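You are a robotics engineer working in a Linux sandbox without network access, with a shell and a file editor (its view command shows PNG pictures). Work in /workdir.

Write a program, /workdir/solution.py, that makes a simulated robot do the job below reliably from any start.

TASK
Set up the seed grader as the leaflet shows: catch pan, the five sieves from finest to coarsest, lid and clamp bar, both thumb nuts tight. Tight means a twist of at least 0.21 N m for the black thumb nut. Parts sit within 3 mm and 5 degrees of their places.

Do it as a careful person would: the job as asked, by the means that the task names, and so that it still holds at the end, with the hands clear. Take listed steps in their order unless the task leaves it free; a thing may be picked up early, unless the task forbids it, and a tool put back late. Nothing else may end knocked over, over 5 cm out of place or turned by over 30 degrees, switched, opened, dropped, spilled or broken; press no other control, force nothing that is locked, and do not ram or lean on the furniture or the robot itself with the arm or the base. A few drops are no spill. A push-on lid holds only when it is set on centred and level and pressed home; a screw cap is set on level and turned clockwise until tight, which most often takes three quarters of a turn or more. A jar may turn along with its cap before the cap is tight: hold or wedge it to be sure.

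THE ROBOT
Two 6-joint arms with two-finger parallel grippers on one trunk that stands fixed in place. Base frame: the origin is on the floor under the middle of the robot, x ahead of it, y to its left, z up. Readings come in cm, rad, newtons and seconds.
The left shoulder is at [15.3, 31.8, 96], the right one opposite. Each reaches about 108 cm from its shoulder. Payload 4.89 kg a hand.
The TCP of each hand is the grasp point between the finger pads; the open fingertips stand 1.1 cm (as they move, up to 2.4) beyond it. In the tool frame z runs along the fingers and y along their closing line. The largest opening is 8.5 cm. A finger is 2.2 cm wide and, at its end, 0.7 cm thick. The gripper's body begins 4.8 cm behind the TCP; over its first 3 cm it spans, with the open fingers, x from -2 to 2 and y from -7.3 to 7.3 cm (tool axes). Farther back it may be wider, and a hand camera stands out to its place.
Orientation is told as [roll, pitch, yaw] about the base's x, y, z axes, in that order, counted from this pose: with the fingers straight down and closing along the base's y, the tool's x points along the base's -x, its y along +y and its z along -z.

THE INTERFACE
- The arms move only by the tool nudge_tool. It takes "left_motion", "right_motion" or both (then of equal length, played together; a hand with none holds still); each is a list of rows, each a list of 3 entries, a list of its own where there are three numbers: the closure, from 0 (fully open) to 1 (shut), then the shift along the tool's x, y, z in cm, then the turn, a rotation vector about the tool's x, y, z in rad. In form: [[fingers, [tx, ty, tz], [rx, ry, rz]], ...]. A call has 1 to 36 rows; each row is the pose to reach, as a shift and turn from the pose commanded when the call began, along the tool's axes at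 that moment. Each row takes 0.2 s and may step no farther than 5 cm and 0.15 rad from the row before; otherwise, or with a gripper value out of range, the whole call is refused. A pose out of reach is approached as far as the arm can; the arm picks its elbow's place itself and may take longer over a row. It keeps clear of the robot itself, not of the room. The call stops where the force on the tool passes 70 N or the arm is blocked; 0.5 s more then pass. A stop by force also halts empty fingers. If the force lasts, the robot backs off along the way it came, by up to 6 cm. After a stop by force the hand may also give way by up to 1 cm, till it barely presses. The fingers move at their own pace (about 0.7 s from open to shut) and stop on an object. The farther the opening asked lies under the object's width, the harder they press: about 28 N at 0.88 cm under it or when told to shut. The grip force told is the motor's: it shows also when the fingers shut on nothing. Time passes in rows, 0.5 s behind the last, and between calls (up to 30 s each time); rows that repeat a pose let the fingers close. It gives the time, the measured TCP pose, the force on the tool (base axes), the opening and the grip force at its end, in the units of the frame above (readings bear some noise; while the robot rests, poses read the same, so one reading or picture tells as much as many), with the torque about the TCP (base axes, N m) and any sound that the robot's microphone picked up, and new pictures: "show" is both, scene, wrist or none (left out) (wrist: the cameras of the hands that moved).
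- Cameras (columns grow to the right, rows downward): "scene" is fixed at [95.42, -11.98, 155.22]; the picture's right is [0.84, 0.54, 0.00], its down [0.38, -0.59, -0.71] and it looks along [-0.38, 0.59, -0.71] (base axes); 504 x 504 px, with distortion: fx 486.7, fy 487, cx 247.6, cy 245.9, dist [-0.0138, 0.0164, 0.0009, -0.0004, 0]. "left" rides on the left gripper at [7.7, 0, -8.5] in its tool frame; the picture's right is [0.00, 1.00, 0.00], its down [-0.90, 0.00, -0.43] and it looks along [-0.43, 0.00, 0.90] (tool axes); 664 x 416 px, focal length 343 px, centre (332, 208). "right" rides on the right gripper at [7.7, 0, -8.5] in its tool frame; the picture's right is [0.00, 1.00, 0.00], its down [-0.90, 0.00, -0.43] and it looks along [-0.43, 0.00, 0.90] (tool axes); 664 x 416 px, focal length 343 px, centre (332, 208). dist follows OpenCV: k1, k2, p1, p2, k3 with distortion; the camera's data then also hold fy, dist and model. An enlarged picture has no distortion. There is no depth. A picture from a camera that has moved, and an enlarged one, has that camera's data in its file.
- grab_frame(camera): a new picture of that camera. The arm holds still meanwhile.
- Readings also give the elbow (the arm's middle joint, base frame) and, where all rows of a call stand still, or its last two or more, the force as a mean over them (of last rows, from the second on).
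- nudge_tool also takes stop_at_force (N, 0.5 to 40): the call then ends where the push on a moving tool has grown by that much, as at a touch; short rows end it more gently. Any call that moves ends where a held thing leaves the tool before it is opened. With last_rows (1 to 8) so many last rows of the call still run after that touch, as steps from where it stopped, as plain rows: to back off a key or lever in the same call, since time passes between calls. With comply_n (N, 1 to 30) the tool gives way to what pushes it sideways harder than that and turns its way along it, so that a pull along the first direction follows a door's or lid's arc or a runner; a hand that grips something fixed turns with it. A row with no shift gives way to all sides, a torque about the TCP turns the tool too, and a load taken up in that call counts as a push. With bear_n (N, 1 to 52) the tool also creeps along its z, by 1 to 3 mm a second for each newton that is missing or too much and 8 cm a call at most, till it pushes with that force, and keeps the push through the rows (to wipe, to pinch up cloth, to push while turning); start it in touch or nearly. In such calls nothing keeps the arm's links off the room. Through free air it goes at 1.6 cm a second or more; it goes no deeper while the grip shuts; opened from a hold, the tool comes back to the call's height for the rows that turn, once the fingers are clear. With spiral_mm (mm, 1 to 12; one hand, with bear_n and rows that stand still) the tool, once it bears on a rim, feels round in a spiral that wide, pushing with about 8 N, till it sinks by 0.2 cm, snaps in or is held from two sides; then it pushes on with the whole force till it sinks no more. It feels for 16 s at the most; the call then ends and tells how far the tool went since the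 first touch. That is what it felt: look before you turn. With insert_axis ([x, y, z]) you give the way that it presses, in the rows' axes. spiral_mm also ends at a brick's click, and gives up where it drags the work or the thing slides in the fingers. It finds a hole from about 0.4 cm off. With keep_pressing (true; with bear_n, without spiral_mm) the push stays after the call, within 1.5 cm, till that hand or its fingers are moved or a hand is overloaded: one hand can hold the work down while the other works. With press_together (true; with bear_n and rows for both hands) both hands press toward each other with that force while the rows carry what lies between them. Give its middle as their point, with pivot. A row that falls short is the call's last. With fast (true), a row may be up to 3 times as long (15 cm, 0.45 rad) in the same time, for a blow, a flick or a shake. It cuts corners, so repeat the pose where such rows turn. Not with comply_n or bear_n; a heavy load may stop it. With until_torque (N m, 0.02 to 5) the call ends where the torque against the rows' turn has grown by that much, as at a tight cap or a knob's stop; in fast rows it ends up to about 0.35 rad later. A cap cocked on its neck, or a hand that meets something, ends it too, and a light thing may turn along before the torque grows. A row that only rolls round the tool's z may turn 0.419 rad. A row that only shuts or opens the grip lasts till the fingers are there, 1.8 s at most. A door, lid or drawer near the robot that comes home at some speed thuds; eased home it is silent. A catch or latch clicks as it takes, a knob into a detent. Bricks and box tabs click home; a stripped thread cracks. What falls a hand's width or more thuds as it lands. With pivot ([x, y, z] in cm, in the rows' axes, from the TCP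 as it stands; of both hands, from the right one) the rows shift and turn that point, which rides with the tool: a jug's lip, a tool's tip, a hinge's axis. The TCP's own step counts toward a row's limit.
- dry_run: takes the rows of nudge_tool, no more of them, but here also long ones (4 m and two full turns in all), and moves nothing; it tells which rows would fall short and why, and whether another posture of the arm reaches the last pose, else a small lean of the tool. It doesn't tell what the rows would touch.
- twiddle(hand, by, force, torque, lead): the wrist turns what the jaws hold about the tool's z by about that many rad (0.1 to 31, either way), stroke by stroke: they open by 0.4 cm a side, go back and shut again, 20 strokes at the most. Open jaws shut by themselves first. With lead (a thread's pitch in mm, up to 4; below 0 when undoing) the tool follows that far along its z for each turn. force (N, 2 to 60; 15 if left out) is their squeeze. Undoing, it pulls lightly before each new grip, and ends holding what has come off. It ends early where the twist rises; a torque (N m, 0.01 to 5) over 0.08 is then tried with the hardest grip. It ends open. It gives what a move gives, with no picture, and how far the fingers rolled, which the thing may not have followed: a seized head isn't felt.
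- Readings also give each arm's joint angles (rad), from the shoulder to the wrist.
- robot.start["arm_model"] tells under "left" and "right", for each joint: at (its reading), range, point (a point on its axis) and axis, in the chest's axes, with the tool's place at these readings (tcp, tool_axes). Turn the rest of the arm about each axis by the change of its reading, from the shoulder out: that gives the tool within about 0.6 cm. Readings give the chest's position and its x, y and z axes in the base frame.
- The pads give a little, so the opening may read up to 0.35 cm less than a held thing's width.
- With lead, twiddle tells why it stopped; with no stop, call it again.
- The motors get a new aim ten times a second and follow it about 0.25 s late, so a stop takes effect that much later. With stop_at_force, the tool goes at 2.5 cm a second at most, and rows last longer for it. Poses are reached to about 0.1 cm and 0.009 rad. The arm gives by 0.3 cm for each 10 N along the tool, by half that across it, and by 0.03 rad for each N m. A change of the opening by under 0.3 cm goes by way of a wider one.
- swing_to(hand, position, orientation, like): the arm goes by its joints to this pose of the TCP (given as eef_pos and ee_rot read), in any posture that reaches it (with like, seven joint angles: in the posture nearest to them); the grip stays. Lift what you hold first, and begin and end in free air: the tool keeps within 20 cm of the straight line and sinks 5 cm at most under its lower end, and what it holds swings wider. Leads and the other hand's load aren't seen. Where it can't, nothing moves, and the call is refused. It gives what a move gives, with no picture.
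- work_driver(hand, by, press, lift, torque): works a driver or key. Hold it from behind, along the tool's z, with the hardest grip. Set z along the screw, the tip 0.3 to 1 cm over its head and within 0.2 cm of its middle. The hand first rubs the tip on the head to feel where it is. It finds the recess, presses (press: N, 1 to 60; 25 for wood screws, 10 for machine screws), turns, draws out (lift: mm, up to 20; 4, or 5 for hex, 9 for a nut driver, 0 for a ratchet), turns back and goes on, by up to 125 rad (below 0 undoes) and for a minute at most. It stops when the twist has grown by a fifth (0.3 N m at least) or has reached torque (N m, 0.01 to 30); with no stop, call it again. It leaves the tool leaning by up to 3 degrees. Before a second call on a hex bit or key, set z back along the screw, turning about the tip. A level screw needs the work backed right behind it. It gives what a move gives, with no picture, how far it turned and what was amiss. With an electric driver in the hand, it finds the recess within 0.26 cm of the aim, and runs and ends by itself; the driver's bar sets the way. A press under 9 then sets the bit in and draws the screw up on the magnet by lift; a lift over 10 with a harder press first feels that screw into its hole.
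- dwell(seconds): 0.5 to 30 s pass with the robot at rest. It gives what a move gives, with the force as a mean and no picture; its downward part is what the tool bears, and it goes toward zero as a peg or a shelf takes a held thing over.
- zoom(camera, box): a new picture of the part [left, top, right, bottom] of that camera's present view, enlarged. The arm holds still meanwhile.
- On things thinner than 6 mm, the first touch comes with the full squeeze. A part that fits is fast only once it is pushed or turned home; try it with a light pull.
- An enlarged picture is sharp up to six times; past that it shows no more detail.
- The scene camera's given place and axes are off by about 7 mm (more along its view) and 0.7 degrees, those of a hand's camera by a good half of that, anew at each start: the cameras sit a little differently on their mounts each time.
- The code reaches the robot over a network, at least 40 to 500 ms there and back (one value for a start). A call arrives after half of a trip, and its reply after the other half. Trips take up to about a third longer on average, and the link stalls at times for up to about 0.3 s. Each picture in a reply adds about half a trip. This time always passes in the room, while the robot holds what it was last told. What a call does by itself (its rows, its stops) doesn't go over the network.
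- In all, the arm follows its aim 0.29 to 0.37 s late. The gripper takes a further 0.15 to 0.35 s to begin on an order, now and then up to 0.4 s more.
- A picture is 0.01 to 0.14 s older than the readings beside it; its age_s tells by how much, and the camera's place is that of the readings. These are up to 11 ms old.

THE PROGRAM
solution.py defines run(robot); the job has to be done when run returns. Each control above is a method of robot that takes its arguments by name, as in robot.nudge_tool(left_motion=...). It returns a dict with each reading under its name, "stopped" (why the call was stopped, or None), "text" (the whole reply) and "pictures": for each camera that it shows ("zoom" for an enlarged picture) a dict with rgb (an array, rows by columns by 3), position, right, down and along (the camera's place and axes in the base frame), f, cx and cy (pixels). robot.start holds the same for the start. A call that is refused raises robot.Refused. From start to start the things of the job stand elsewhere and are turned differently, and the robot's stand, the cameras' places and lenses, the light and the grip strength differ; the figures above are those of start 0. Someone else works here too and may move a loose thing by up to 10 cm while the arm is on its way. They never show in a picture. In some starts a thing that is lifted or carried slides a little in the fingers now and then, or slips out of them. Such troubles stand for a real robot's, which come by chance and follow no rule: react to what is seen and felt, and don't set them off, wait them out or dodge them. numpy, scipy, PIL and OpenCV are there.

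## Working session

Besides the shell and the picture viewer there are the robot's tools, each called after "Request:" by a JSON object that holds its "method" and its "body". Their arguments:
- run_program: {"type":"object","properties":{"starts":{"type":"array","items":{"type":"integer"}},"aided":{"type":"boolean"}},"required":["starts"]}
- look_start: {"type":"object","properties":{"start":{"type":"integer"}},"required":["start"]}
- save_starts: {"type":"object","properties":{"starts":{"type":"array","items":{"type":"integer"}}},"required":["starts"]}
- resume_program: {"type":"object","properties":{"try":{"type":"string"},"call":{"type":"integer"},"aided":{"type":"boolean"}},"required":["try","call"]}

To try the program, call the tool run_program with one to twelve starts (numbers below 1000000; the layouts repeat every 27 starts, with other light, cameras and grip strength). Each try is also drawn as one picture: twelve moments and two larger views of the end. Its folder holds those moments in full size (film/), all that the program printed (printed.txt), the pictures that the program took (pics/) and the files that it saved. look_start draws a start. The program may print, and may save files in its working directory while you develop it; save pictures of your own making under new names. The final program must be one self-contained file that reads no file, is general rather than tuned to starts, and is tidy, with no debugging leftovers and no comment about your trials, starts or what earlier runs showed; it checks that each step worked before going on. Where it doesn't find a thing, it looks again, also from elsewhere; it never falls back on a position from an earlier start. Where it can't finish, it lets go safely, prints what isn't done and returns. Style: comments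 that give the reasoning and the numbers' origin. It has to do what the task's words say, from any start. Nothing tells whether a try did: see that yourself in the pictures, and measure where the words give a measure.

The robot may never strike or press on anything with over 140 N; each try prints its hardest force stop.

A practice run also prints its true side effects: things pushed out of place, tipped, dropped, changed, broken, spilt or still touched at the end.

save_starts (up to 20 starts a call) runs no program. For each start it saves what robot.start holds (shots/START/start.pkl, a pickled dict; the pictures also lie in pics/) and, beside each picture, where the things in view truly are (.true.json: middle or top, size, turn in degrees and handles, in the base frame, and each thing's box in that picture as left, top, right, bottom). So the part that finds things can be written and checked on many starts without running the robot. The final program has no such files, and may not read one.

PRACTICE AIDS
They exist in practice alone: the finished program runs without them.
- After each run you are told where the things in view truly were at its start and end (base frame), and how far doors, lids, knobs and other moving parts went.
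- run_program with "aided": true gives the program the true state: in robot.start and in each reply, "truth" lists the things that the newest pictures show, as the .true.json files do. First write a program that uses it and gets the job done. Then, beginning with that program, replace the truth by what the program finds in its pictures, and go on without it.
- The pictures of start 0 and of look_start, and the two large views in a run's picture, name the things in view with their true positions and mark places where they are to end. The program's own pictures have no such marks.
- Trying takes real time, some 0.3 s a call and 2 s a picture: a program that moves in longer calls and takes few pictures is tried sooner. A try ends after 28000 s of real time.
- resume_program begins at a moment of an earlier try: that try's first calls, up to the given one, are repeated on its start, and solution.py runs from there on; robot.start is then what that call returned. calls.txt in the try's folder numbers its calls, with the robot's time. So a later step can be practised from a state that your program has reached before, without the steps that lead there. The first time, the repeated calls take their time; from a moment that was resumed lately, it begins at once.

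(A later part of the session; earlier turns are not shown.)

```bash
cd /workdir && ls && wc -l src/* dev/* && cat src/10_head.py src/20_kin.py
```

```text
dev
pics
runs
shots
solution.py
src
start0
      90 src/10_head.py
     237 src/20_kin.py
      76 src/30_hand.py
     249 src/40_plan.py
       5 dev/a.txt
       5 dev/b.txt
      54 dev/base0.py
      31 dev/common.py
      24 dev/feas.py
      17 dev/feas2.py
    9685 dev/m0.png
   10574 dev/m1.png
    9772 dev/m2.png
      50 dev/mech.py
      13 dev/mech_run.py
      14 dev/mech_run2.py
      14 dev/mock.py
       7 dev/mont.py
      58 dev/stub.py
    5952 dev/t.png
   11306 dev/t2.png
      10 dev/tile.py
   48243 total
"""Sets up the seed grader: catch pan, five sieves, lid, clamp bar and two thumb nuts.

Lengths are in cm, angles in rad, forces in N.  A pose is [x, y, z, roll, pitch, yaw] of the
TCP, as the robot reads it.  Pitch leans the hand about the fingers' closing line, so the pads
stay upright and a part can be held level by a leaning hand.  That matters, because the stand
is often too far away for a hand that points straight down.
"""
from collections import namedtuple
from functools import lru_cache

import cv2
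import numpy as np
from scipy.ndimage import map_coordinates
from scipy.optimize import least_squares
from scipy.sparse.csgraph import dijkstra
from scipy.spatial.transform import Rotation

# ------------------------------------------------------------------------------------------
# The grader's sizes, measured in enlarged pictures and by touch
# ------------------------------------------------------------------------------------------
TABLE = 74.0                    # height of the bench top
BASE_HALF = (8.5, 5.75)         # the stand's base, along and across the line of its rods
BASE_TOP = TABLE + 4.4
RING_TOP = BASE_TOP + 0.4       # the ring that takes the pan's foot
RING_RADII = (3.7, 4.38)
ROD_OFFSET = 6.2                # from the stand's middle; the bar's holes match
ROD_RADIUS = 0.6
ROD_TOP = TABLE + 25.2
THREAD_RADIUS, THREAD_LENGTH = 0.4, 2.5
BAR_HALF = (7.8, 1.3)
NESTING = 0.6                   # a sieve's foot goes this deep into the dish below

# radius: half the outline; width: where it is gripped; low: the pads stay this far above the
# part's underside, clear of the bench, of the rim it nests in, or of the lid's plate.
Shape = namedtuple('Shape', 'radius height width low')
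DISH = Shape(3.9, 3.2, 7.8, 0.95)
LID = Shape(3.9, 2.4, 2.7, 1.1)
BAR = Shape(7.9, 1.2, 2.6, 0.2)
NUT = Shape(1.6, 1.9, 3.2, 0.5)

# In the leaflet's order; the meshes are 0.5, 1, 2, 3 and 5 mm.  level: the height of the seated
# part's underside; rod: which rod it goes on, 0 for the middle.
Part = namedtuple('Part', 'shape level rod')
PARTS = {name: Part(DISH, BASE_TOP + index * (DISH.height - NESTING), 0)
         for index, name in enumerate(('catch pan', 'blue sieve', 'green sieve', 'yellow sieve',
                                       'orange sieve', 'red sieve'))}
PARTS.update({'lid': Part(LID, TABLE + 20.1, 0), 'clamp bar': Part(BAR, TABLE + 22.5, 0),
              'first nut': Part(NUT, TABLE + 23.7, 1), 'second nut': Part(NUT, TABLE + 23.7, -1)})

HOVER = 0.5                     # a part is lined up this far above what it is to go onto
LOOK_LIFT = 6.5                 # a part is looked at from this far above its holding pose

UP = np.array([0.0, 0.0, 1.0])


class Trouble(Exception):
    """A step did not work out; the message says what was seen or felt."""


def heading(angle):
    """Level unit vector(s) at that angle from the base's x."""
    angle = np.asarray(angle, float)
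    return np.stack([np.cos(angle), np.sin(angle), np.zeros_like(angle)], -1)


def wrap(angle, period=2 * np.pi):
    return (angle + period / 2) % period - period / 2


def norm(v):
    return np.linalg.norm(v, axis=-1)


def unit(v):
    return v / np.maximum(norm(v), 1e-9)[..., None]


def dot(a, b):
    return (a * b).sum(-1)


def turned(vector):
    return Rotation.from_rotvec(vector).as_matrix()


def grid(*axes):
    """All combinations of the given values, one to a row."""
    return np.stack(np.meshgrid(*axes, indexing='ij'), -1).reshape(-1, len(axes)).astype(float)


# ------------------------------------------------------------------------------------------
# The robot's shape and reach
# ------------------------------------------------------------------------------------------
# Link lengths as robot.start["arm_model"] gives them.
SIDES = {'left': 1.0, 'right': -1.0}
UPPER_ARM, FOREARM, WRIST_ASIDE, WRIST_LINK, WRIST_TO_TCP = 42.5, 39.2, 13.4, 10.0, 24.2
ROLL_LIMIT = 2.93               # the last joint stops at 3.05
SPARE_REACH = 0.35              # keeps the elbow bent by 0.18 rad, off its singular posture
FULL_GAP = 8.5
FINGERS_DOWN = np.diag([-1.0, 1.0, -1.0])


def shoulder(side):
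    return np.array([6.0, 42.0 * SIDES[side], 96.0])


def tool_axes(poses):
    """The tool's x, y and z as columns."""
    return Rotation.from_euler('xyz', np.asarray(poses)[..., 3:]).as_matrix() @ FINGERS_DOWN


def shifted(poses, by):
    by = np.asarray(by, float)
    return np.asarray(poses, float) + np.concatenate([by, np.zeros_like(by)], -1)


Posture = namedtuple('Posture', 'spare roll yaw joints')


def posture(side, poses):
    """Inverse kinematics with the elbow up and the wrist outward, as the arms stand at first.

    Gives the reach to spare, the last joint's angle, the yaw counted on the way that this
    joint can go, and the corners of the arm from the elbow to the tool's flange.
    """
    poses = np.atleast_2d(poses)
    sign, origin, axes = SIDES[side], shoulder(side), tool_axes(poses)
    tool_x, tool_z = axes[:, :, 0], axes[:, :, 2]
    wrist = poses[:, :3] - WRIST_TO_TCP * tool_z - origin
    pan = (np.arctan2(wrist[:, 1], wrist[:, 0])
           + sign * np.arcsin(np.minimum(WRIST_ASIDE / norm(wrist[:, :2]), 1.0)))
    ahead, aside = heading(pan), heading(pan + np.pi / 2)
    link = unit(np.cross(tool_z, aside))
    bend = wrist - WRIST_LINK * link
    out, up = dot(bend, ahead), bend[:, 2]
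    span = np.hypot(out, up)
    rise = np.arctan2(up, out) + np.arccos(np.clip(
        (UPPER_ARM ** 2 + span ** 2 - FOREARM ** 2) / (2 * UPPER_ARM * span), -1, 1))
    elbow = UPPER_ARM * (np.cos(rise)[:, None] * ahead + np.sin(rise)[:, None] * UP)
    roll = np.arctan2(dot(np.cross(link, tool_x), tool_z), -dot(link, tool_x))
    # The joint housings stand out 2 cm beyond the points where their axes cross.
    joints = np.stack([elbow, bend + sign * WRIST_ASIDE * aside,
                       bend + sign * (WRIST_ASIDE + 2) * aside, bend, bend - 2 * link,
                       wrist + link, wrist + 10 * tool_z], 1) + origin
    # Nearer than 22 cm to the shoulder's axis the hand would meet the upper arm.
    spare = np.minimum(UPPER_ARM + FOREARM - span, out - 22.0)
    return Posture(spare, roll, pan + roll + wrap(poses[:, 5] - pan - roll), joints)


def linkage_angle(gap):
    """The fingers swing on 5.75 cm links; this gives tips 1.1 to 2.4 cm beyond the TCP."""
    return np.arccos((gap / 2 - 0.57) / 5.75)


def fingertip(gap):
    return 5.75 * np.sin(linkage_angle(gap)) - 3.31


def balls(centres, radius):
    centres = np.reshape(centres, (-1, 3))
    return np.column_stack([centres, np.full(len(centres), radius)])


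@lru_cache(maxsize=None)
def gripper_balls(gap):
    """The gripper as balls (x, y, z, radius) in the tool frame, drawn from its pictures."""
    y, tip, swing = gap / 2, fingertip(gap), linkage_angle(gap) - 1.005
    crank = (3.06 + 3.18 * np.cos(swing), -8.31 + 3.18 * np.sin(swing))
    members = [((y + 0.35, tip - 0.35), (y + 0.35, tip - 3.4), 0.75, 0.35),    # pad
               ((y + 1.0, tip - 1.0), (y + 2.8, tip - 4.8), 0.4, 0.35),        # its back
               ((y + 2.55, tip - 5.05), crank, 0.8, 0.65),                     # outer link
               ((y + 0.75, tip - 4.4), (1.3, -7.7), 1.35, 0.65)]               # inner link
    parts = [balls(np.linspace((sx * x, sy * a[0], a[1]), (sx * x, sy * b[0], b[1]), 7), radius)
             for a, b, x, radius in members for sx in (-1, 1) for sy in (-1, 1)]
    parts += [balls(grid([0], [-3.6, -1.2, 1.2, 3.6], [-8.0]), 1.7),           # body
              balls(grid([0], [-1, 1], [-6.3]), 1.6),
              balls(grid([0], [0], [-10.8, -13.0]), 3.9),
              balls(grid([-4.5], [-0.9, 0.9], [-11.3, -10.1, -9.0]), 1.2),     # box on its back
              balls(grid([8.1], [-0.5, 0.5], [-9.9]), 1.9),                    # camera
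              balls([(4.5, 0, -11.7), (6.0, 0, -11.0)], 1.1)]                  # its stalk
    return np.vstack(parts)


def robot_balls(side, poses, tool):
    """Centres (poses x balls x 3) and radii of an arm that carries the balls `tool`."""
    poses = np.atleast_2d(poses)
    joints = posture(side, poses).joints
    arm = np.concatenate([np.linspace(joints[:, i], joints[:, i + 1], count + 1, axis=1)[:, 1:]
                          for i, count in enumerate((12, 1, 5, 1, 4, 3))], 1)
    hand = poses[:, None, :3] + tool[:, :3] @ tool_axes(poses).transpose(0, 2, 1)
    # The links are 4 to 4.4 cm in radius; the rest covers the arm model's 0.6 cm.
    radii = np.concatenate([np.full(arm.shape[1] - 3, 5.2), np.full(3, 4.2), tool[:, 3]])
    return np.concatenate([arm, hand], 1), radii


class Room:
    """What an arm has to keep clear of, as upright cylinders and boxes."""

    def __init__(self):
        self.cylinders, self.boxes = [], []

    def add_cylinder(self, at, radius, top, bottom=TABLE):
        self.cylinders.append((at[0], at[1], radius, top, bottom))

    def add_box(self, centre, axes, half):
        self.boxes.append(tuple(np.asarray(a, np.float32) for a in (centre, axes, half)))

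    def add_block(self, at, yaw, half, top, bottom=TABLE):
        self.add_box((at[0], at[1], (top + bottom) / 2), turned(yaw * UP),
                     (*half, (top - bottom) / 2))

    def distance(self, points):
        """From each point to the nearest obstacle; 0 within one."""
        points = np.asarray(points, np.float32)
        x, y, z = np.moveaxis(points, -1, 0).copy()
        least = np.full(x.shape, 1e4, np.float32)
        for cx, cy, radius, top, bottom in np.array(self.cylinders, np.float32):
            beside = np.maximum(np.sqrt((x - cx) ** 2 + (y - cy) ** 2) - radius, 0)
            beyond = np.maximum(np.maximum(z - top, bottom - z), 0)
            least = np.minimum(least, beside ** 2 + beyond ** 2)
        for centre, axes, half in self.boxes:
            least = np.minimum(least, sum(
                np.maximum(abs(x * a[0] + y * a[1] + z * a[2] - centre @ a) - h, 0) ** 2
                for a, h in zip(axes.T, half)))
        return np.sqrt(least)

    def clearance(self, side, poses, tool):
        """Free room round the arm at each pose; -9 where it can't take the pose."""
        poses = np.atleast_2d(poses)
        arm = posture(side, poses)
        can = (arm.spare > SPARE_REACH) & (abs(arm.roll) < ROLL_LIMIT)
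        result = np.full(len(poses), -9.0)
        if can.any():
            centres, radii = robot_balls(side, poses[can], tool)
            # The bench's height is well known, so the fingertips may come close to it.
            over_bench = 10 * (centres[..., 2] - radii - TABLE)
            result[can] = np.minimum(self.distance(centres) - radii, over_bench).min(1)
        return result


# ------------------------------------------------------------------------------------------
# Ways through the room
# ------------------------------------------------------------------------------------------
FREE = 1.5                      # clearance of quick moves; tighter places are crept through
OPEN_AIR = 2.6                  # more than the gripper has anywhere between the rods
CRUISE = TABLE + 9.0            # lowest TCP on a way: what it holds passes over small things
POSE_WEIGHTS = np.array([1, 1, 1, 15, 15, 6.0])     # cm that a rad counts for in a way's length


def between(a, b, step, turn):
    """Poses from a (left out) to b, at most `step` and `turn` apart."""
    count = max(norm(b[:3] - a[:3]) / step, abs(b[3:] - a[3:]).sum() / turn, 1)
    return np.linspace(a, b, int(np.ceil(count)) + 1)[1:]


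def way_out(clearance, pose):
    """Corners of a way from a tight place, such as between the rods, to open air, or None.

    Straight rays are sent out, in place and turn at once, as far as the room gets no tighter.
    If none gets out, new rays start from the most promising ends.
    """
    here = clearance(pose)[0]
    if here >= OPEN_AIR:
        return [pose]
    random = np.random.default_rng(0)
    for least in (min(here - 0.1, 1.2), min(here - 0.15, 0.7), min(here - 0.2, 0.3)):
        ways = [[pose]]
        for _ in range(6):
            parent = random.integers(len(ways), size=300)
            ends = np.array([way[-1] for way in ways])[parent]
            steps = random.normal(size=ends.shape) * random.choice([0.1, 1], ends.shape)
            steps[:, 2], steps[:, 3], steps[0] = abs(steps[:, 2]), 0, (0, 0, 1, 0, 0, 0)
            steps = 0.6 * unit(steps) / POSE_WEIGHTS
            alive, merit = np.arange(len(ends)), np.full(len(ends), -np.inf)
            while len(alive):
                room = clearance(ends[alive] + steps[alive])
                alive, room = alive[room >= least], room[room >= least]
                ends[alive] += steps[alive]
                if (room >= OPEN_AIR).any():
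                    best = alive[room.argmax()]
                    return ways[parent[best]] + [ends[best]]
                gone = norm((ends[alive] - pose) * POSE_WEIGHTS)
                merit[alive] = room + 0.15 * gone
                alive = alive[gone < 35]
            ways = [ways[parent[i]] + [ends[i]] for i in np.argsort(-merit)[:25]]
    return None


def find_way(side, clearance, start, goal, toll):
    """Corners of a short free way between two poses in free air, or None.

    A lazy roadmap: the cheapest chain through some trial poses is checked, its first blocked
    leg is struck out, and so on.  `toll` gives the cost of a cm at each place.
    """
    random = np.random.default_rng(0)
    for count, spread in ((60, 7.0), (160, 14.0)):
        lifts = [shifted(end, up * UP + back * unit((shoulder(side) - end[:3]) * (1, 1, 0)))
                 for end in (start, goal) for up in (0, 4, 9, 16, 24) for back in (0, 8, 16)
                 if up or back]
        trials = start + random.random((count, 1)) * (goal - start)
        trials += random.normal(size=(count, 6)) * spread * (1, 1, 1, 0, 0.02, 0.03)
        trials = np.vstack([lifts, trials])
        trials[:, 2] = np.maximum(trials[:, 2], CRUISE)
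        nodes = np.vstack([start, goal, trials[clearance(trials) >= FREE + 0.5]])
        nodes[:, 5] = posture(side, nodes).yaw
        legs = nodes[None] - nodes[:, None]
        tolls = np.mean([toll(nodes[:, None, :3] + t * legs[..., :3]) for t in (0.2, 0.5, 0.8)], 0)
        cost = norm(legs * POSE_WEIGHTS) * tolls + 3.0
        free = set()
        for _ in range(1200):
            total, before = dijkstra(cost, indices=0, return_predecessors=True)
            if not np.isfinite(total[1]):
                break
            chain = [1]
            while chain[0]:
                chain.insert(0, before[chain[0]])
            for a, b in zip(chain, chain[1:]):
                if (a, b) not in free:
                    if clearance(between(nodes[a], nodes[b], 1.5, 0.08)).min() < FREE - 0.1:
                        cost[a, b] = cost[b, a] = np.inf
                        break
                    free.add((a, b))
            else:
                return list(nodes[chain[1:]])
    return None
```

```bash
cd /workdir && cat src/30_hand.py src/40_plan.py
```

```text
# ------------------------------------------------------------------------------------------
# Moving one hand
# ------------------------------------------------------------------------------------------
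class Hand:
    """One arm.  Rows count from the commanded pose, so that pose is kept in `aim`.

    The true pose strays from the aim while the arm moves: by 0.05 cm when it creeps, by up to
    0.5 cm when it is quick.  So every move that has to be exact ends in slow rows.
    """

    def __init__(self, robot, side):
        self.robot, self.side = robot, side
        self.reply = robot.start
        self.aim = self.pose
        self.opening = FULL_GAP
        self.mount = None       # the camera's offset from its given place, once measured

    def read(self, name):
        return np.array(self.reply[f'{self.side}_{name}'], float)

    @property
    def pose(self):
        pose = np.concatenate([self.read('eef_pos'), self.read('ee_rot')])
        pose[5] = posture(self.side, pose).yaw[0]
        return pose

    @property
    def gap(self):
        return float(self.read('finger_gap'))

    def play(self, poses, **options):
        """Runs the poses as rows; tells why the robot stopped early, or None."""
        for part in np.array_split(np.array(poses), np.ceil(len(poses) / 36)):
            axes = tool_axes(self.aim)
            shifts = (part[:, :3] - self.aim[:3]) @ axes
            turns = Rotation.from_matrix(axes.T @ tool_axes(part)).as_rotvec()
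            closure = float(np.clip(1 - self.opening / FULL_GAP, 0, 1))
            rows = [[closure, shift.tolist(), turn.tolist()] for shift, turn in zip(shifts, turns)]
            self.reply = self.robot.nudge_tool(**{f'{self.side}_motion': rows}, **options)
            why = self.reply['stopped']
            if why is None:
                self.aim = part[-1].copy()
                continue
            if "row's line" in why:
                # After a stop that was asked for, the aim is that point of the way which the
                # tool got to.  After any other it is the measured pose.
                ends = np.vstack([self.aim, part])
                way = np.linspace(ends[:-1], ends[1:], 100).reshape(-1, 6)
                self.aim = way[norm((way - self.pose) * POSE_WEIGHTS).argmin()]
            else:
                self.aim = self.pose
            return why
        return None

    def rest(self, rows=1):
        self.play([self.aim] * rows)

    def fingers(self, opening):
        self.opening = min(opening, FULL_GAP)
        self.rest()

    def glide(self, goal):
        """A quick straight move through free air that starts and ends gently."""
        count = len(between(self.aim, goal, 1.9, 0.085)) + 1
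        eased = (1 - np.cos(np.linspace(0, np.pi, count + 1)[1:])) / 2
        why = self.play(self.aim + eased[:, None] * (goal - self.aim))
        if why:
            raise Trouble(f'the {self.side} arm was {why}')

    def creep(self, goal, force, step=0.4):
        """A slow straight move that ends at a push of `force`; tells whether it did."""
        goal = np.append(goal[:5], self.aim[5] + wrap(goal[5] - self.aim[5]))
        poses = between(self.aim, goal, step, 0.06)
        return self.play(poses, stop_at_force=force) is not None


# ------------------------------------------------------------------------------------------
# The bench as far as it is known, and how to take hold of what lies on it
# ------------------------------------------------------------------------------------------
# Where a part lies or is to go: the middle of its underside, and its heading.
Place = namedtuple('Place', 'at yaw')

# How a part is held: by which hand, at what pitch, and how far along the bar from its middle.
Grip = namedtuple('Grip', 'side pitch offset')

# Below -30 degrees the camera, then under the hand, would sweep things off the bench.
PITCHES = np.radians([-30, -25, -20, *range(-16, 17, 2), 20, 25, 30, 35, 40, 45, 50])


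def open_gap(shape):
    """Opening for taking a part or letting it go: 0.7 cm to spare a side, if there is that."""
    return min(shape.width + 1.4, FULL_GAP)


def grip_height(shape, pitch):
    """The TCP's height above a part's underside that puts the pads' lowest corner at `low`."""
    return shape.low + fingertip(shape.width) * np.cos(pitch) + 0.95 * abs(np.sin(pitch))


def holding(shape, at, pitch, offset, yaw):
    """Pose(s) of a hand that holds the part level at `at`."""
    pitch, offset, yaw = np.broadcast_arrays(pitch, offset, yaw)
    tcp = at + offset[..., None] * heading(yaw) + grip_height(shape, pitch)[..., None] * UP
    return np.concatenate([tcp, np.stack([0 * pitch, pitch, yaw], -1)], -1)


def load_balls(shape, grip):
    """The gripper with a part in it, as balls in the tool frame."""
    if shape is BAR:
        part = balls(grid(np.linspace(-7.3, 7.3, 15), [-0.8, 0.8], [0.6]), 0.65)
    else:
        rim = heading(np.arange(24) * np.pi / 12) * (shape.radius - 0.55)
        part = balls([rim + z * UP for z in (0.6, shape.height - 0.6)], 0.65)
    pose = holding(shape, np.zeros(3), grip.pitch, grip.offset, 0.0)
    part[:, :3] = (part[:, :3] - pose[:3]) @ tool_axes(pose)
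    return np.vstack([gripper_balls(shape.width), part])


def yaws_at(shape, place, step):
    """The pads must lie along the bar's sides; round parts may be taken from any side."""
    if shape is BAR:
        return place.yaw + np.array([0, np.pi])
    return np.radians(np.arange(0, 360, step))


def merits(room, side, shape, poses, lifts):
    """How good these holding poses are: mostly their clearance, up to 1.5 cm.

    The hand also has to rise from them by each of `lifts`.  A stretched arm and a wrist near
    its stop count against a pose, as they leave no room for corrections.
    """
    flat = poses.reshape(-1, 6)
    merit = np.full(len(flat), 1.5)
    for lift in lifts:
        good = merit > 0
        if good.any():
            merit[good] = np.minimum(merit[good], room.clearance(
                side, shifted(flat[good], lift * UP), gripper_balls(open_gap(shape))))
    arm = posture(side, shifted(flat, max(lifts) * UP))
    ease = (1 - 0.12 * np.clip(2.5 - arm.spare, 0, 3) - 0.01 * abs(arm.roll)
            - 0.5 * np.maximum(abs(arm.roll) - 2.6, 0) - 0.1 * abs(flat[:, 4]))
    return np.where(merit > 0, merit * ease, -1.0).reshape(poses.shape[:-1])


def longest_stroke(merit):
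    """Count and last index of the longest run of usable yaws, which go once round."""
    best, run = (0, 0), 0
    for index, usable in enumerate(np.tile(merit > 0.45, 2)):
        run = run + 1 if usable else 0
        best = max(best, (min(run, len(merit)), index % len(merit)))
    return best


class Site:
    """A place to take a part from or to bring it to, with the room that a hand has there."""

    def __init__(self, room, shape, place, lifts, step, screwed=False):
        self.room, self.shape, self.place = room, shape, place
        self.lifts, self.step, self.screwed = lifts, step, screwed

    def rate(self, grips):
        """The merit of each grip at its best yaw; a nut also needs a good stroke to be turned."""
        yaws = yaws_at(self.shape, self.place, self.step)
        result = np.zeros(len(grips))
        for side in SIDES:
            mine = [i for i, grip in enumerate(grips) if grip.side == side]
            if not mine:
                continue
            pitch, offset = np.array([grips[i][1:] for i in mine]).T
            poses = holding(self.shape, self.place.at, pitch[:, None], offset[:, None], yaws)
            merit = merits(self.room, side, self.shape, poses, self.lifts)
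            result[mine] = merit.max(1)
            if self.screwed:
                stroke = np.array([longest_stroke(row)[0] - 1 for row in merit]) * self.step
                result[mine] = np.minimum(stroke / 150, 1) * 1.5 - 0.5 * abs(pitch)
        return result

    def options(self, grip):
        poses = holding(self.shape, self.place.at, grip.pitch, grip.offset,
                        yaws_at(self.shape, self.place, 2))
        poses[:, 5] = posture(grip.side, poses).yaw
        return poses, merits(self.room, grip.side, self.shape, poses, self.lifts)

    def pose(self, grip, near_yaw):
        """The best holding pose for this grip; of equally good ones that nearest `near_yaw`."""
        poses, merit = self.options(grip)
        best = (merit - 0.02 * abs(poses[:, 5] - near_yaw)).argmax()
        if merit[best] <= 0:
            raise Trouble(f'the {grip.side} hand has no room at {self.place.at.round(1)}')
        return poses[best]

    def stroke(self, grip):
        """The pose from which a nut can be turned clockwise farthest, and how far that is."""
        poses, merit = self.options(grip)
        count, last = longest_stroke(merit)
        if count < 15:
            raise Trouble(f'the {grip.side} hand has no room to turn the nut')
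        whole = np.radians(2 * (count - 1))
        angle = min(whole, 4.0)
        return poses[last] - (0, 0, 0, 0, 0, (whole - angle) / 2), angle


def grips_for(shape, sides):
    offsets = (-3.0, 0.0, 3.0) if shape is BAR else (0.0,)
    return [Grip(side, pitch, offset) for side in sides for pitch in PITCHES for offset in offsets]


def best_grip(grips, here, there):
    """Merit and grip that suit two sites best, given their ratings.

    Off its middle the bar is held less surely.  With the camera under a leaning hand, the held
    part is seen edge on.
    """
    merit = 0.85 * np.minimum(here, there) + 0.15 * np.maximum(here, there)
    merit -= [0.06 * abs(grip.offset) + 0.5 * max(-0.25 - grip.pitch, 0) for grip in grips]
    merit[np.minimum(here, there) <= 0] = -1
    return merit.max(), grips[merit.argmax()]


class Bench:
    """Where everything is, as last seen."""

    def __init__(self):
        self.stand = None           # Place
        self.loose = {}             # name: Place, of the parts that lie on the bench
        self.fitted = []            # names of the parts on the stand
        self.tall = []              # boxes round the leaflet and the like
        self.area = None            # outline of where parts were found: surely bench top

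    def rod(self, which):
        return self.stand.at * (1, 1, 0) + which * ROD_OFFSET * heading(self.stand.yaw)

    def seat(self, name):
        """Where the part belongs."""
        part = PARTS[name]
        return Place(self.rod(part.rod) + part.level * UP, self.stand.yaw)

    def room(self, without=(), stack=True):
        room = Room()
        # The pads come within 0.95 cm of the base by design; 0.5 cm less keeps that from
        # hiding how near they are to the rods.
        room.add_block(*self.stand, BASE_HALF, BASE_TOP if stack else BASE_TOP - 0.5)
        for which in (-1, 1):
            room.add_cylinder(self.rod(which), ROD_RADIUS, ROD_TOP - THREAD_LENGTH)
            if which not in without:
                room.add_cylinder(self.rod(which), THREAD_RADIUS, ROD_TOP)
        places = dict(self.loose)
        if stack:
            places.update({name: self.seat(name) for name in self.fitted})
        for name, (at, yaw) in places.items():
            shape = PARTS[name].shape
            if name in without:
                continue
            if shape is BAR:
                room.add_block(at, yaw, BAR_HALF, at[2] + shape.height, at[2])
            else:
                room.add_cylinder(at, shape.radius, at[2] + shape.height, at[2])
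        for box in self.tall:
            room.add_box(*box)
        return room

    def inset(self, points):
        """How far within the known bench area the points lie."""
        edges = np.roll(self.area, -1, 0) - self.area
        inward = unit(np.stack([-edges[:, 1], edges[:, 0]], -1))
        return (points[..., :2] @ inward.T - dot(self.area, inward)).min(-1)

    def carrying_toll(self, points):
        """A part is best carried low and over the bench, where a slip does least harm."""
        return 1 + (points[..., 2] - CRUISE).clip(0) / 10 + (-self.inset(points)).clip(0, 6)

    def site_on_bench(self, name, place, step=8):
        return Site(self.room([name]), PARTS[name].shape, place, (0, LOOK_LIFT), step)

    def site_on_stand(self, name):
        part, seat = PARTS[name], self.seat(name)
        over_rods = ROD_TOP + HOVER - part.level
        if part.shape is NUT:
            return Site(self.room([part.rod, name, 'clamp bar']), NUT, seat, (0, over_rods), 6,
                        screwed=True)
        lift = over_rods if part.shape is BAR else NESTING + HOVER
        return Site(self.room([name], stack=False), part.shape, seat, (0, lift), 2)

    def free_spots(self, name):
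        """Up to 14 places, well apart, where the part could be put down with room round it."""
        low, high = self.area.min(0), self.area.max(0)
        points = grid(np.arange(low[0], high[0]), np.arange(low[1], high[1]), [TABLE])
        space = np.minimum(self.room([name]).distance(points) - PARTS[name].shape.radius, 5)
        space = np.minimum(space, self.inset(points)) - 0.02 * norm(points - self.stand.at)
        spots = []
        while len(spots) < 14 and space.max() > 0.5:
            spots.append(points[space.argmax()])
            space[norm(points - spots[-1]) < 5] = 0
        yaws = np.arange(6) * np.pi / 6 if PARTS[name].shape is BAR else [0.0]
        return [Place(at, yaw) for at in spots for yaw in yaws]

    def plan(self, name, relay_cost):
        """The grip for the part's next move, and a spot to put it down at, if it needs one.

        Where no grip suits both its place on the bench and its seat, the part goes to a spot
        from which it can be taken anew, by the other hand or at another pitch.
        """
        grips = grips_for(PARTS[name].shape, SIDES)
        start = self.loose[name]
        here = self.site_on_bench(name, start).rate(grips)
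        there = self.site_on_stand(name).rate(grips)
        merit, grip = best_grip(grips, here, there)
        best = (merit, grip, None)
        bound = min(best_grip(grips, site, np.full(len(grips), 1.5))[0] for site in (here, there))
        if merit < bound - relay_cost:
            for spot in self.free_spots(name):
                midway = self.site_on_bench(name, spot, 16).rate(grips)
                first, grip = best_grip(grips, here, midway)
                second = best_grip(grips, midway, there)[0]
                detour = (norm(spot.at - start.at) + norm(spot.at - self.stand.at)
                          - norm(start.at - self.stand.at))
                merit = 0.9 * min(first, second) + 0.1 * max(first, second)
                merit -= relay_cost + 0.003 * detour
                if min(first, second) > 0 and merit > best[0]:
                    best = (merit, grip, spot)
        if best[0] <= -1:
            raise Trouble(f'no hand can get at the {name}')
        return best[1:]
```

```bash
cd /workdir && cat dev/common.py dev/stub.py dev/mech_run.py dev/mech_run2.py dev/mock.py dev/tile.py; ls runs
```

```text
import pickle,json,numpy as np
def load(s): return pickle.load(open(f'/workdir/shots/{s}/start.pkl','rb'))
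def truth(s):
    out=[]
    for c in ('scene','left','right'):
        for t in json.load(open(f'/workdir/shots/{s}/pics/000_{c}.true.json'))['things']:
            if not any(o['name']==t['name'] and o['centre']==t['centre'] for o in out): out.append(t)
    return out
import cv2
def pic(path):
    path=path.replace('.png','')
    d=json.load(open(path+'.json')); d={k:(np.array(v) if isinstance(v,list) else v) for k,v in d.items()}
    d['rgb']=cv2.imread(path+'.png')[...,::-1].copy(); return d
def proj(pic,P):
    d=np.asarray(P,float)-pic['position']; z=d@pic['along']
    return np.stack([pic['cx']+pic['f']*(d@pic['right'])/z,pic['cy']+pic['f']*(d@pic['down'])/z],-1)
def rect(p,o,a,b,ra,rb,k=40,grid=True):
    u=np.arange(ra[0],ra[1],1/k); v=np.arange(rb[0],rb[1],1/k)
    P=np.asarray(o)+u[None,:,None]*np.asarray(a)+v[:,None,None]*np.asarray(b)
    m=proj(p,P).astype(np.float32); im=cv2.remap(p['rgb'],m[...,0],m[...,1],cv2.INTER_CUBIC)
    if grid:
        ov=im.copy()
        for x in range(int(np.ceil(ra[0])),int(ra[1])+1):
            X=int(round((x-ra[0])*k)); cv2.line(ov,(X,0),(X,im.shape[0]),(0,255,255),1)
        for y in range(int(np.ceil(rb[0])),int(rb[1])+1):
            Y=int(round((y-rb[0])*k)); cv2.line(ov,(0,Y),(im.shape[1],Y),(0,255,255),1)
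        im=cv2.addWeighted(im,0.7,ov,0.3,0)
        for x in range(int(np.ceil(ra[0])),int(ra[1])+1): cv2.putText(im,str(x),(int((x-ra[0])*k)+2,12),0,0.4,(255,0,0),1)
        for y in range(int(np.ceil(rb[0])),int(rb[1])+1): cv2.putText(im,str(y),(2,int((y-rb[0])*k)-2),0,0.4,(255,0,0),1)
    return im
def save(path,im): cv2.imwrite(path,im[...,::-1] if im.ndim==3 else im)
np.set_printoptions(precision=3,suppress=True,linewidth=160)
import time
def rep(h,tag=''):
    l=h.reply
    print(tag,'n',h.robot._n-1,'t',l['time_s'],h.pose,'err',(h.pose-h.aim)[:3],'F',h.read('force'),'T',h.read('wrist_torque'),'gap',h.gap,h.read('finger_force'),(l['stopped'] or '')[30:70],[x for x in l['text'].split('\n') if not x.startswith(('left_','right_','chest','time_s','left joints','right joints','stop','hardest'))])
def tr(h,name): print('    ',[(t['name'][:6],t['centre'],t['yaw'],t['tilt']) for t in h.reply.get('truth',[]) if name.split()[-1 if 'nut' in name else 0] in t['name']])
def zoom_at(robot,pic,P,half):
    d=np.asarray(P,float)-pic['position']; z=d@pic['along']
    u,v=pic['cx']+pic['f']*(d@pic['right'])/z,pic['cy']+pic['f']*(d@pic['down'])/z; h=half*pic['f']/z
    return robot.zoom(camera='scene',box=[int(max(0,u-h)),int(max(0,v-h)),int(min(504,u+h)),int(min(504,v+h))])
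def bench_from_truth(T):
    b=Bench()
    for t in T:
        n=t['name']; p=Place(np.array([*t['centre'][:2],TABLE]),np.radians(t['yaw']))
        if 'lid' in n: n='lid'
        if 'nut' in n: n='second nut' if 'first nut' in b.loose or 'first nut' in b.fitted else 'first nut'
        if 'stand' in n: b.stand=p
        elif n in PARTS:
            if t['foot_top_z'][0]<75: b.loose[n]=p
            else: b.fitted.append(n)
    b.area=cv2.convexHull(np.float32([p.at[:2] for p in [b.stand,*b.loose.values()]]))[:,0].astype(float)
    return b
class Job:
    def __init__(s,robot,T):
        s.robot=robot; s.hands={k:Hand(robot,k) for k in SIDES}; s.bench=bench_from_truth(T); s.home={}
        for k,h in s.hands.items():
            p=h.aim.copy(); p[:3]=shoulder(k)+42*unit((p[:3]-shoulder(k))*(1,1,0))+16*UP; s.home[k]=p
    def travel(s,h,goal,tool=None,without=()):
        r=s.bench.room(without); toll=s.bench.carrying_toll if tool is not None else (lambda p:np.ones(p.shape[:-1]))
        tool=gripper_balls(h.opening) if tool is None else tool
        cl=lambda p:r.clearance(h.side,p,tool); t=time.process_time()
        goal=goal.copy(); goal[5]=posture(h.side,goal).yaw[0]
        a=way_out(cl,h.aim); b=way_out(cl,goal); assert a and b,(cl(h.aim),cl(goal),a,b)
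        way=a[1:]+find_way(h.side,cl,a[-1],b[-1],toll)+b[-2::-1]; s.log=[]
        for w in way:
            m=cl(np.vstack([h.aim,between(h.aim,w,1.5,.08)])).min(); s.log.append((round(m,2),round(norm((w-h.aim)[:3]))))
            if m>FREE-0.15: h.glide(w)
            elif h.creep(w,8): rep(h,'BUMP')
    def use(s,side):
        for k,h in s.hands.items():
            if k!=side and norm(h.aim-s.home[k])>1: s.travel(h,s.home[k])
        return s.hands[side]
    def fetch(s,n,force=None):
        b=s.bench; sh=PARTS[n].shape
        for i in range(3):
            grip,spot=b.plan(n,0.25 if i==0 else 1.0) if force is None else (force,None); h=s.use(grip.side)
            site=b.site_on_stand(n) if spot is None else b.site_on_bench(n,spot); ang=0
            if site.screwed: q,ang=site.stroke(grip)
            else: q=site.pose(grip,h.aim[5])
            p=b.site_on_bench(n,b.loose[n]).pose(grip,q[5])
            s.travel(h,shifted(p,LOOK_LIFT*UP)); h.fingers(open_gap(sh))
            if h.creep(p,8): rep(h,'BUMP pick')
            h.fingers(sh.width-1); h.creep(shifted(p,LOOK_LIFT*UP),8); del b.loose[n]
            s.travel(h,shifted(q,site.lifts[1]*UP),load_balls(sh,grip))
            s.note=(n,grip.side[0],round(np.degrees(grip.pitch)),float(grip.offset),None if spot is None else spot.at[:2].round().tolist(),round(np.degrees(ang)),float(min(x[0] for x in s.log)),len(s.log),sum(x[1] for x in s.log)); s.notes.append(s.note)
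            if spot is None: return h,grip,q,ang
            h.creep(shifted(q,-.3*UP),4); h.fingers(open_gap(sh)); b.loose[n]=spot; h.creep(shifted(q,LOOK_LIFT*UP),8)
    notes=[]
def run(robot):
    r=robot.grab_frame(camera='scene'); S=r['pictures']['scene']; J=Job(robot,r['truth'])
    for n in PARTS:
        h,g,q,ang=J.fetch(n); print(J.note); sh=PARTS[n].shape
        robot.grab_frame(camera=h.side)
        if sh is NUT:
            zoom_at(robot,S,h.aim[:3]-2*UP,7); h.rest(); rep(h,'above'); return
        h.creep(shifted(q,-1*UP),4,0.1); 
        if sh is not DISH: rep(h,'touch'); tr(h,n)
        h.creep(shifted(q,-1*UP),12,0.1); print('press',h.pose-q); tr(h,n)
        h.fingers(open_gap(sh)); J.bench.fitted.append(n)
        h.creep(shifted(q,3*UP),8) if sh is not DISH else None
        J.travel(h,shifted(J.home[h.side],[10,-15,-5]),without=list(PARTS)[:6] if sh is DISH else ())
def run(robot):
    h=Hand(robot,'left'); h.opening=2.2
    def t(tag): 
        print(tag,h.pose[[2,5]],'F',h.read('force'),'T',h.read('wrist_torque'),h.gap,(h.reply['stopped'] or '')[30:130],[(x['centre'],x['yaw'],x['tilt'],x['foot_top_z'][0]) for x in h.reply['truth'] if 'nut' in x['name'] and x['centre'][2]>80],[x for x in h.reply['text'].split('\n') if not x.startswith(('left_','right_','chest','time_s','left joints','right joints','stop','hardest'))])
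    robot.grab_frame(camera='scene')
    h.creep(shifted(h.aim,-3*UP),4,0.1); t('touch')
    h.play([shifted(h.aim,-0.15*UP)]*2); t('load')
    for i in range(7):
        h.play(between(h.aim,h.aim-[0,0,0.02,0,0,0.55],1,0.1),until_torque=0.25); t('turn')
    h.play([shifted(h.aim,0.4*UP)]*2); t('pull')
    h.play([shifted(h.aim,-0.25*UP)]*2); t('back')
    for i in range(5):
        h.reply=robot.twiddle(hand='left',by=6.28,force=15,torque=0.3,lead=1.25); t('tw'); print(h.reply['stopped'])
        if h.reply['stopped']: break
import sys; sys.path.insert(0,'/workdir/dev')
from common import load,truth
exec(''.join(open('/workdir/'+f).read() for f in ('src/10_head.py','src/20_kin.py','src/30_hand.py','src/40_plan.py','dev/stub.py')))
def play(s,poses,**k): s.aim=np.array(poses)[-1].copy()
Hand.play=play
class R: pass
for s in map(int,sys.argv[1:]):
    r=R(); r.start=load(s); J=Job(r,truth(s)); J.notes=[]; t=time.time()
    try:
        for n in PARTS:
            h,g,q,a=J.fetch(n); h.aim=q.copy(); h.opening=open_gap(PARTS[n].shape); J.bench.fitted.append(n)
        J.travel(h,J.home[h.side])
    except Exception as e: print('FAIL',n,repr(e)[:300])
    print(s,'%.0fs'%(time.time()-t),' '.join('%s:%s%d%s%s%s(%.1f,%d)'%(x[0][:3],x[1],x[2],'o' if x[3] else '','>' if x[4] else '','/%d'%x[5] if x[5] else '',x[6],x[8]) for x in J.notes),flush=True)
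import sys,cv2,numpy as np
out=sys.argv[1]; cols=int(sys.argv[2]); fs=sys.argv[3:]
ims=[cv2.imread(f) for f in fs]
h=max(i.shape[0] for i in ims); w=max(i.shape[1] for i in ims)
rows=(len(ims)+cols-1)//cols
m=np.zeros((rows*h,cols*w,3),np.uint8)
for k,im in enumerate(ims):
    r,c=divmod(k,cols); m[r*h:r*h+im.shape[0],c*w:c*w+im.shape[1]]=im
    cv2.putText(m,fs[k].split('/')[-1][:-4],(c*w+4,r*h+14),0,0.45,(255,0,255),1)
cv2.imwrite(out,m)
003_start5
004_start5
005_start2
006_start2
007_start2
008_start16
009_start16
010_start16
011_start2
012_start12
013_start12
014_start12
```

View /workdir/start0/pics/000_scene.png

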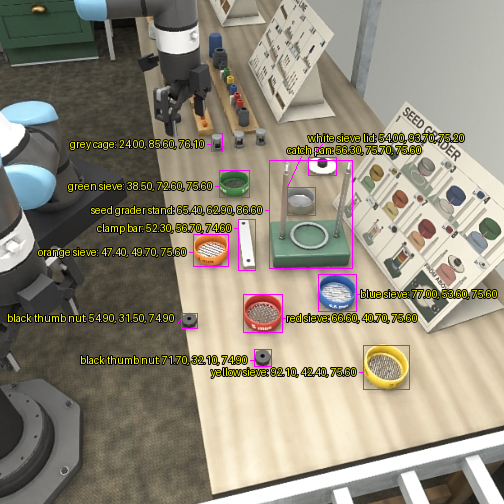

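```bash
cd /workdir && cat runs/014_start12/printed.txt | cut -c1-700; ls runs/013_start12 runs/013_start12/pics | head -80; cat shots/16/pics/000_scene.true.json | head -c 2500
```

```text
touch [101.8     2.578] F [-1.4  1.1  0.2] T [-0.01  0.03  0.  ] 3.07  the force on the tool changed by as much as was asked; the commanded pose now lies on the row's lin [([65.5, 65.4, 100.0], -16.0, 1, 99.1)] []
load [101.79    2.578] F [-0.4  0.1  1.5] T [ 0.02  0.04 -0.02] 3.07  [([65.5, 65.4, 100.0], -16.0, 1, 99.1)] []
turn [101.6     2.028] F [-0.7  0.5  0.1] T [0.01 0.05 0.01] 3.07  [([65.5, 65.4, 99.8], -48.0, 1, 98.8)] []
turn [101.59    1.476] F [-1.5 -0.7  0.1] T [ 0.01  0.   -0.02] 3.07  [([65.5, 65.4, 99.8], -80.0, 1, 98.8)] []
turn [101.54    0.927] F [-0.9  0.1 -0.3] T [0.03 0.02 0.02] 3.07  [([65.4, 65.4, 99.8], -111.0, 1, 98.8)] []
turn [101.54    0.377] F [0.3 0.1 0.3] T [0.01 0.01 0.02] 3.07  [([65.4, 65.4, 99.8], -143.0, 1, 98.8)] []
turn [101.51   -0.174] F [ 1.9  0.  -0.9] T [ 0.04 -0.01 -0.01] 3.07  [([65.4, 65.4, 99.7], -174.0, 1, 98.8)] []
turn [101.5    -0.723] F [0.6 0.2 0.4] T [0.02 0.   0.  ] 3.07  [([65.5, 65.5, 99.7], 154.0, 1, 98.8)] []
turn [101.47   -1.272] F [-0.2 -0.6 -0.5] T [0.   0.   0.01] 3.07  [([65.5, 65.5, 99.7], 123.0, 1, 98.7)] []
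pull [101.88   -1.272] F [ 0.2  0.8 -0.1] T [ 0.   -0.05  0.  ] 3.07  [([65.5, 65.5, 100.1], 123.0, 1, 99.1)] []
back [101.65   -1.272] F [ 0.1 -0.3  0.9] T [ 0.01 -0.02 -0.04] 3.07  [([65.5, 65.5, 99.9], 123.0, 1, 98.9)] []
tw [101.55   -1.269] F [0.4 0.6 0.5] T [-0.03  0.01 -0.04] 4.62  [([65.4, 65.4, 99.3], 122.0, 0, 98.4)] ['fingers rolled: 6.283', 'strokes: 3']
None
tw [101.5    -1.262] F [-0.1  0.   0. ] T [-0.03 -0.02  0.05] 4.62  [([65.4, 65.4, 99.2], 122.0, 0, 98.3)] ['fingers rolled: 6.283', 'strokes: 3']
None
tw [101.35   -1.263] F [ 0.1 -0.4 -0.9] T [-0.01 -0.03  0.01] 4.62  [([65.4, 65.5, 99.1], 122.0, 0, 98.1)] ['fingers rolled: 6.283', 'strokes: 3']
None
tw [101.26  -1.26] F [-0.2  0.2 -0.4] T [0. 0. 0.] 4.62  [([65.4, 65.5, 99.0], 123.0, 0, 98.0)] ['fingers rolled: 6.283', 'strokes: 3']
None
tw [101.15   -1.258] F [ 0.4 -0.4 -0.2] T [0.   0.01 0.  ] 4.7  [([65.4, 65.5, 98.8], 123.0, 0, 97.9)] ['fingers rolled: 6.283', 'strokes: 3']
None
runs/013_start12:
calls.txt
film
film.png
pics
printed.txt
solution.py

runs/013_start12/pics:
000_left.json
000_left.png
000_right.json
000_right.png
000_scene.json
000_scene.png
001_scene.json
001_scene.png
018_left.json
018_left.png
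043_left.json
043_left.png
066_left.json
066_left.png
101_left.json
101_left.png
123_left.json
123_left.png
144_left.json
144_left.png
163_left.json
163_left.png
182_left.json
182_left.png
204_left.json
204_left.png
205_zoom.json
205_zoom.png
{"time_s": 0.0, "things": [{"name": "seed grader stand", "centre": [92.2, -5.1, 86.6], "size": [17.0, 11.5, 25.2], "yaw": 108.0, "tilt": 0, "foot_top_z": [74.0, 99.2], "box": [140, 164, 202, 297]}, {"name": "catch pan", "centre": [96.7, 22.9, 75.6], "size": [7.8, 7.8, 3.2], "yaw": -21.0, "tilt": 0, "foot_top_z": [74.0, 77.2], "box": [60, 330, 105, 371]}, {"name": "blue sieve", "centre": [90.8, -22.8, 75.6], "size": [7.8, 7.8, 3.2], "yaw": -61.0, "tilt": 0, "foot_top_z": [74.0, 77.2], "box": [193, 216, 224, 242]}, {"name": "green sieve", "centre": [83.8, 24.1, 75.6], "size": [7.8, 7.8, 3.2], "yaw": -60.0, "tilt": 0, "foot_top_z": [74.0, 77.2], "box": [117, 352, 163, 396]}, {"name": "yellow sieve", "centre": [92.7, -38.8, 75.6], "size": [7.8, 7.8, 3.2], "yaw": 129.0, "tilt": 0, "foot_top_z": [74.0, 77.2], "box": [211, 187, 239, 210]}, {"name": "orange sieve", "centre": [75.4, -0.1, 75.6], "size": [7.8, 7.8, 3.2], "yaw": 70.0, "tilt": 0, "foot_top_z": [74.0, 77.2], "box": [214, 282, 251, 316]}, {"name": "red sieve", "centre": [77.4, -16.7, 75.6], "size": [7.8, 7.8, 3.2], "yaw": -93.0, "tilt": 0, "foot_top_z": [74.0, 77.2], "box": [234, 238, 266, 267]}, {"name": "white sieve lid", "centre": [70.8, 12.3, 75.2], "size": [7.8, 7.8, 2.4], "yaw": 134.0, "tilt": 0, "foot_top_z": [74.0, 76.4], "box": [211, 334, 252, 366]}, {"name": "clamp bar", "centre": [64.3, -10.3, 74.6], "size": [15.6, 2.6, 1.2], "yaw": -70.0, "tilt": 0, "foot_top_z": [74.0, 75.2], "box": [286, 262, 304, 312]}, {"name": "black thumb nut", "centre": [72.3, -26.0, 74.9], "size":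 [3.2, 3.2, 1.9], "yaw": 104.0, "tilt": 0, "foot_top_z": [74.0, 75.9], "box": [274, 233, 286, 244]}, {"name": "black thumb nut", "centre": [71.7, -41.5, 74.9], "size": [3.2, 3.2, 1.9], "yaw": 81.0, "tilt": 0, "foot_top_z": [74.0, 75.9], "box": [292, 204, 303, 214]}]}
```

```bash
cd /workdir && tail -22 runs/014_start12/calls.txt | cut -c1-200
```

```text
161 489.4 s nudge_tool
162 491.6 s nudge_tool
163 491.9 s grab_frame
164 492.4 s zoom
165 493.8 s nudge_tool
166 494.1 s grab_frame
167 497.3 s nudge_tool
168 498.7 s nudge_tool
169 500.9 s nudge_tool
170 503.1 s nudge_tool
171 505.2 s nudge_tool
172 507.4 s nudge_tool
173 509.6 s nudge_tool
174 511.7 s nudge_tool
175 513.9 s nudge_tool
176 515.3 s nudge_tool
177 516.6 s nudge_tool
178 546.1 s twiddle
179 577.4 s twiddle
180 608.4 s twiddle
181 639.4 s twiddle
182 670.4 s twiddle
```

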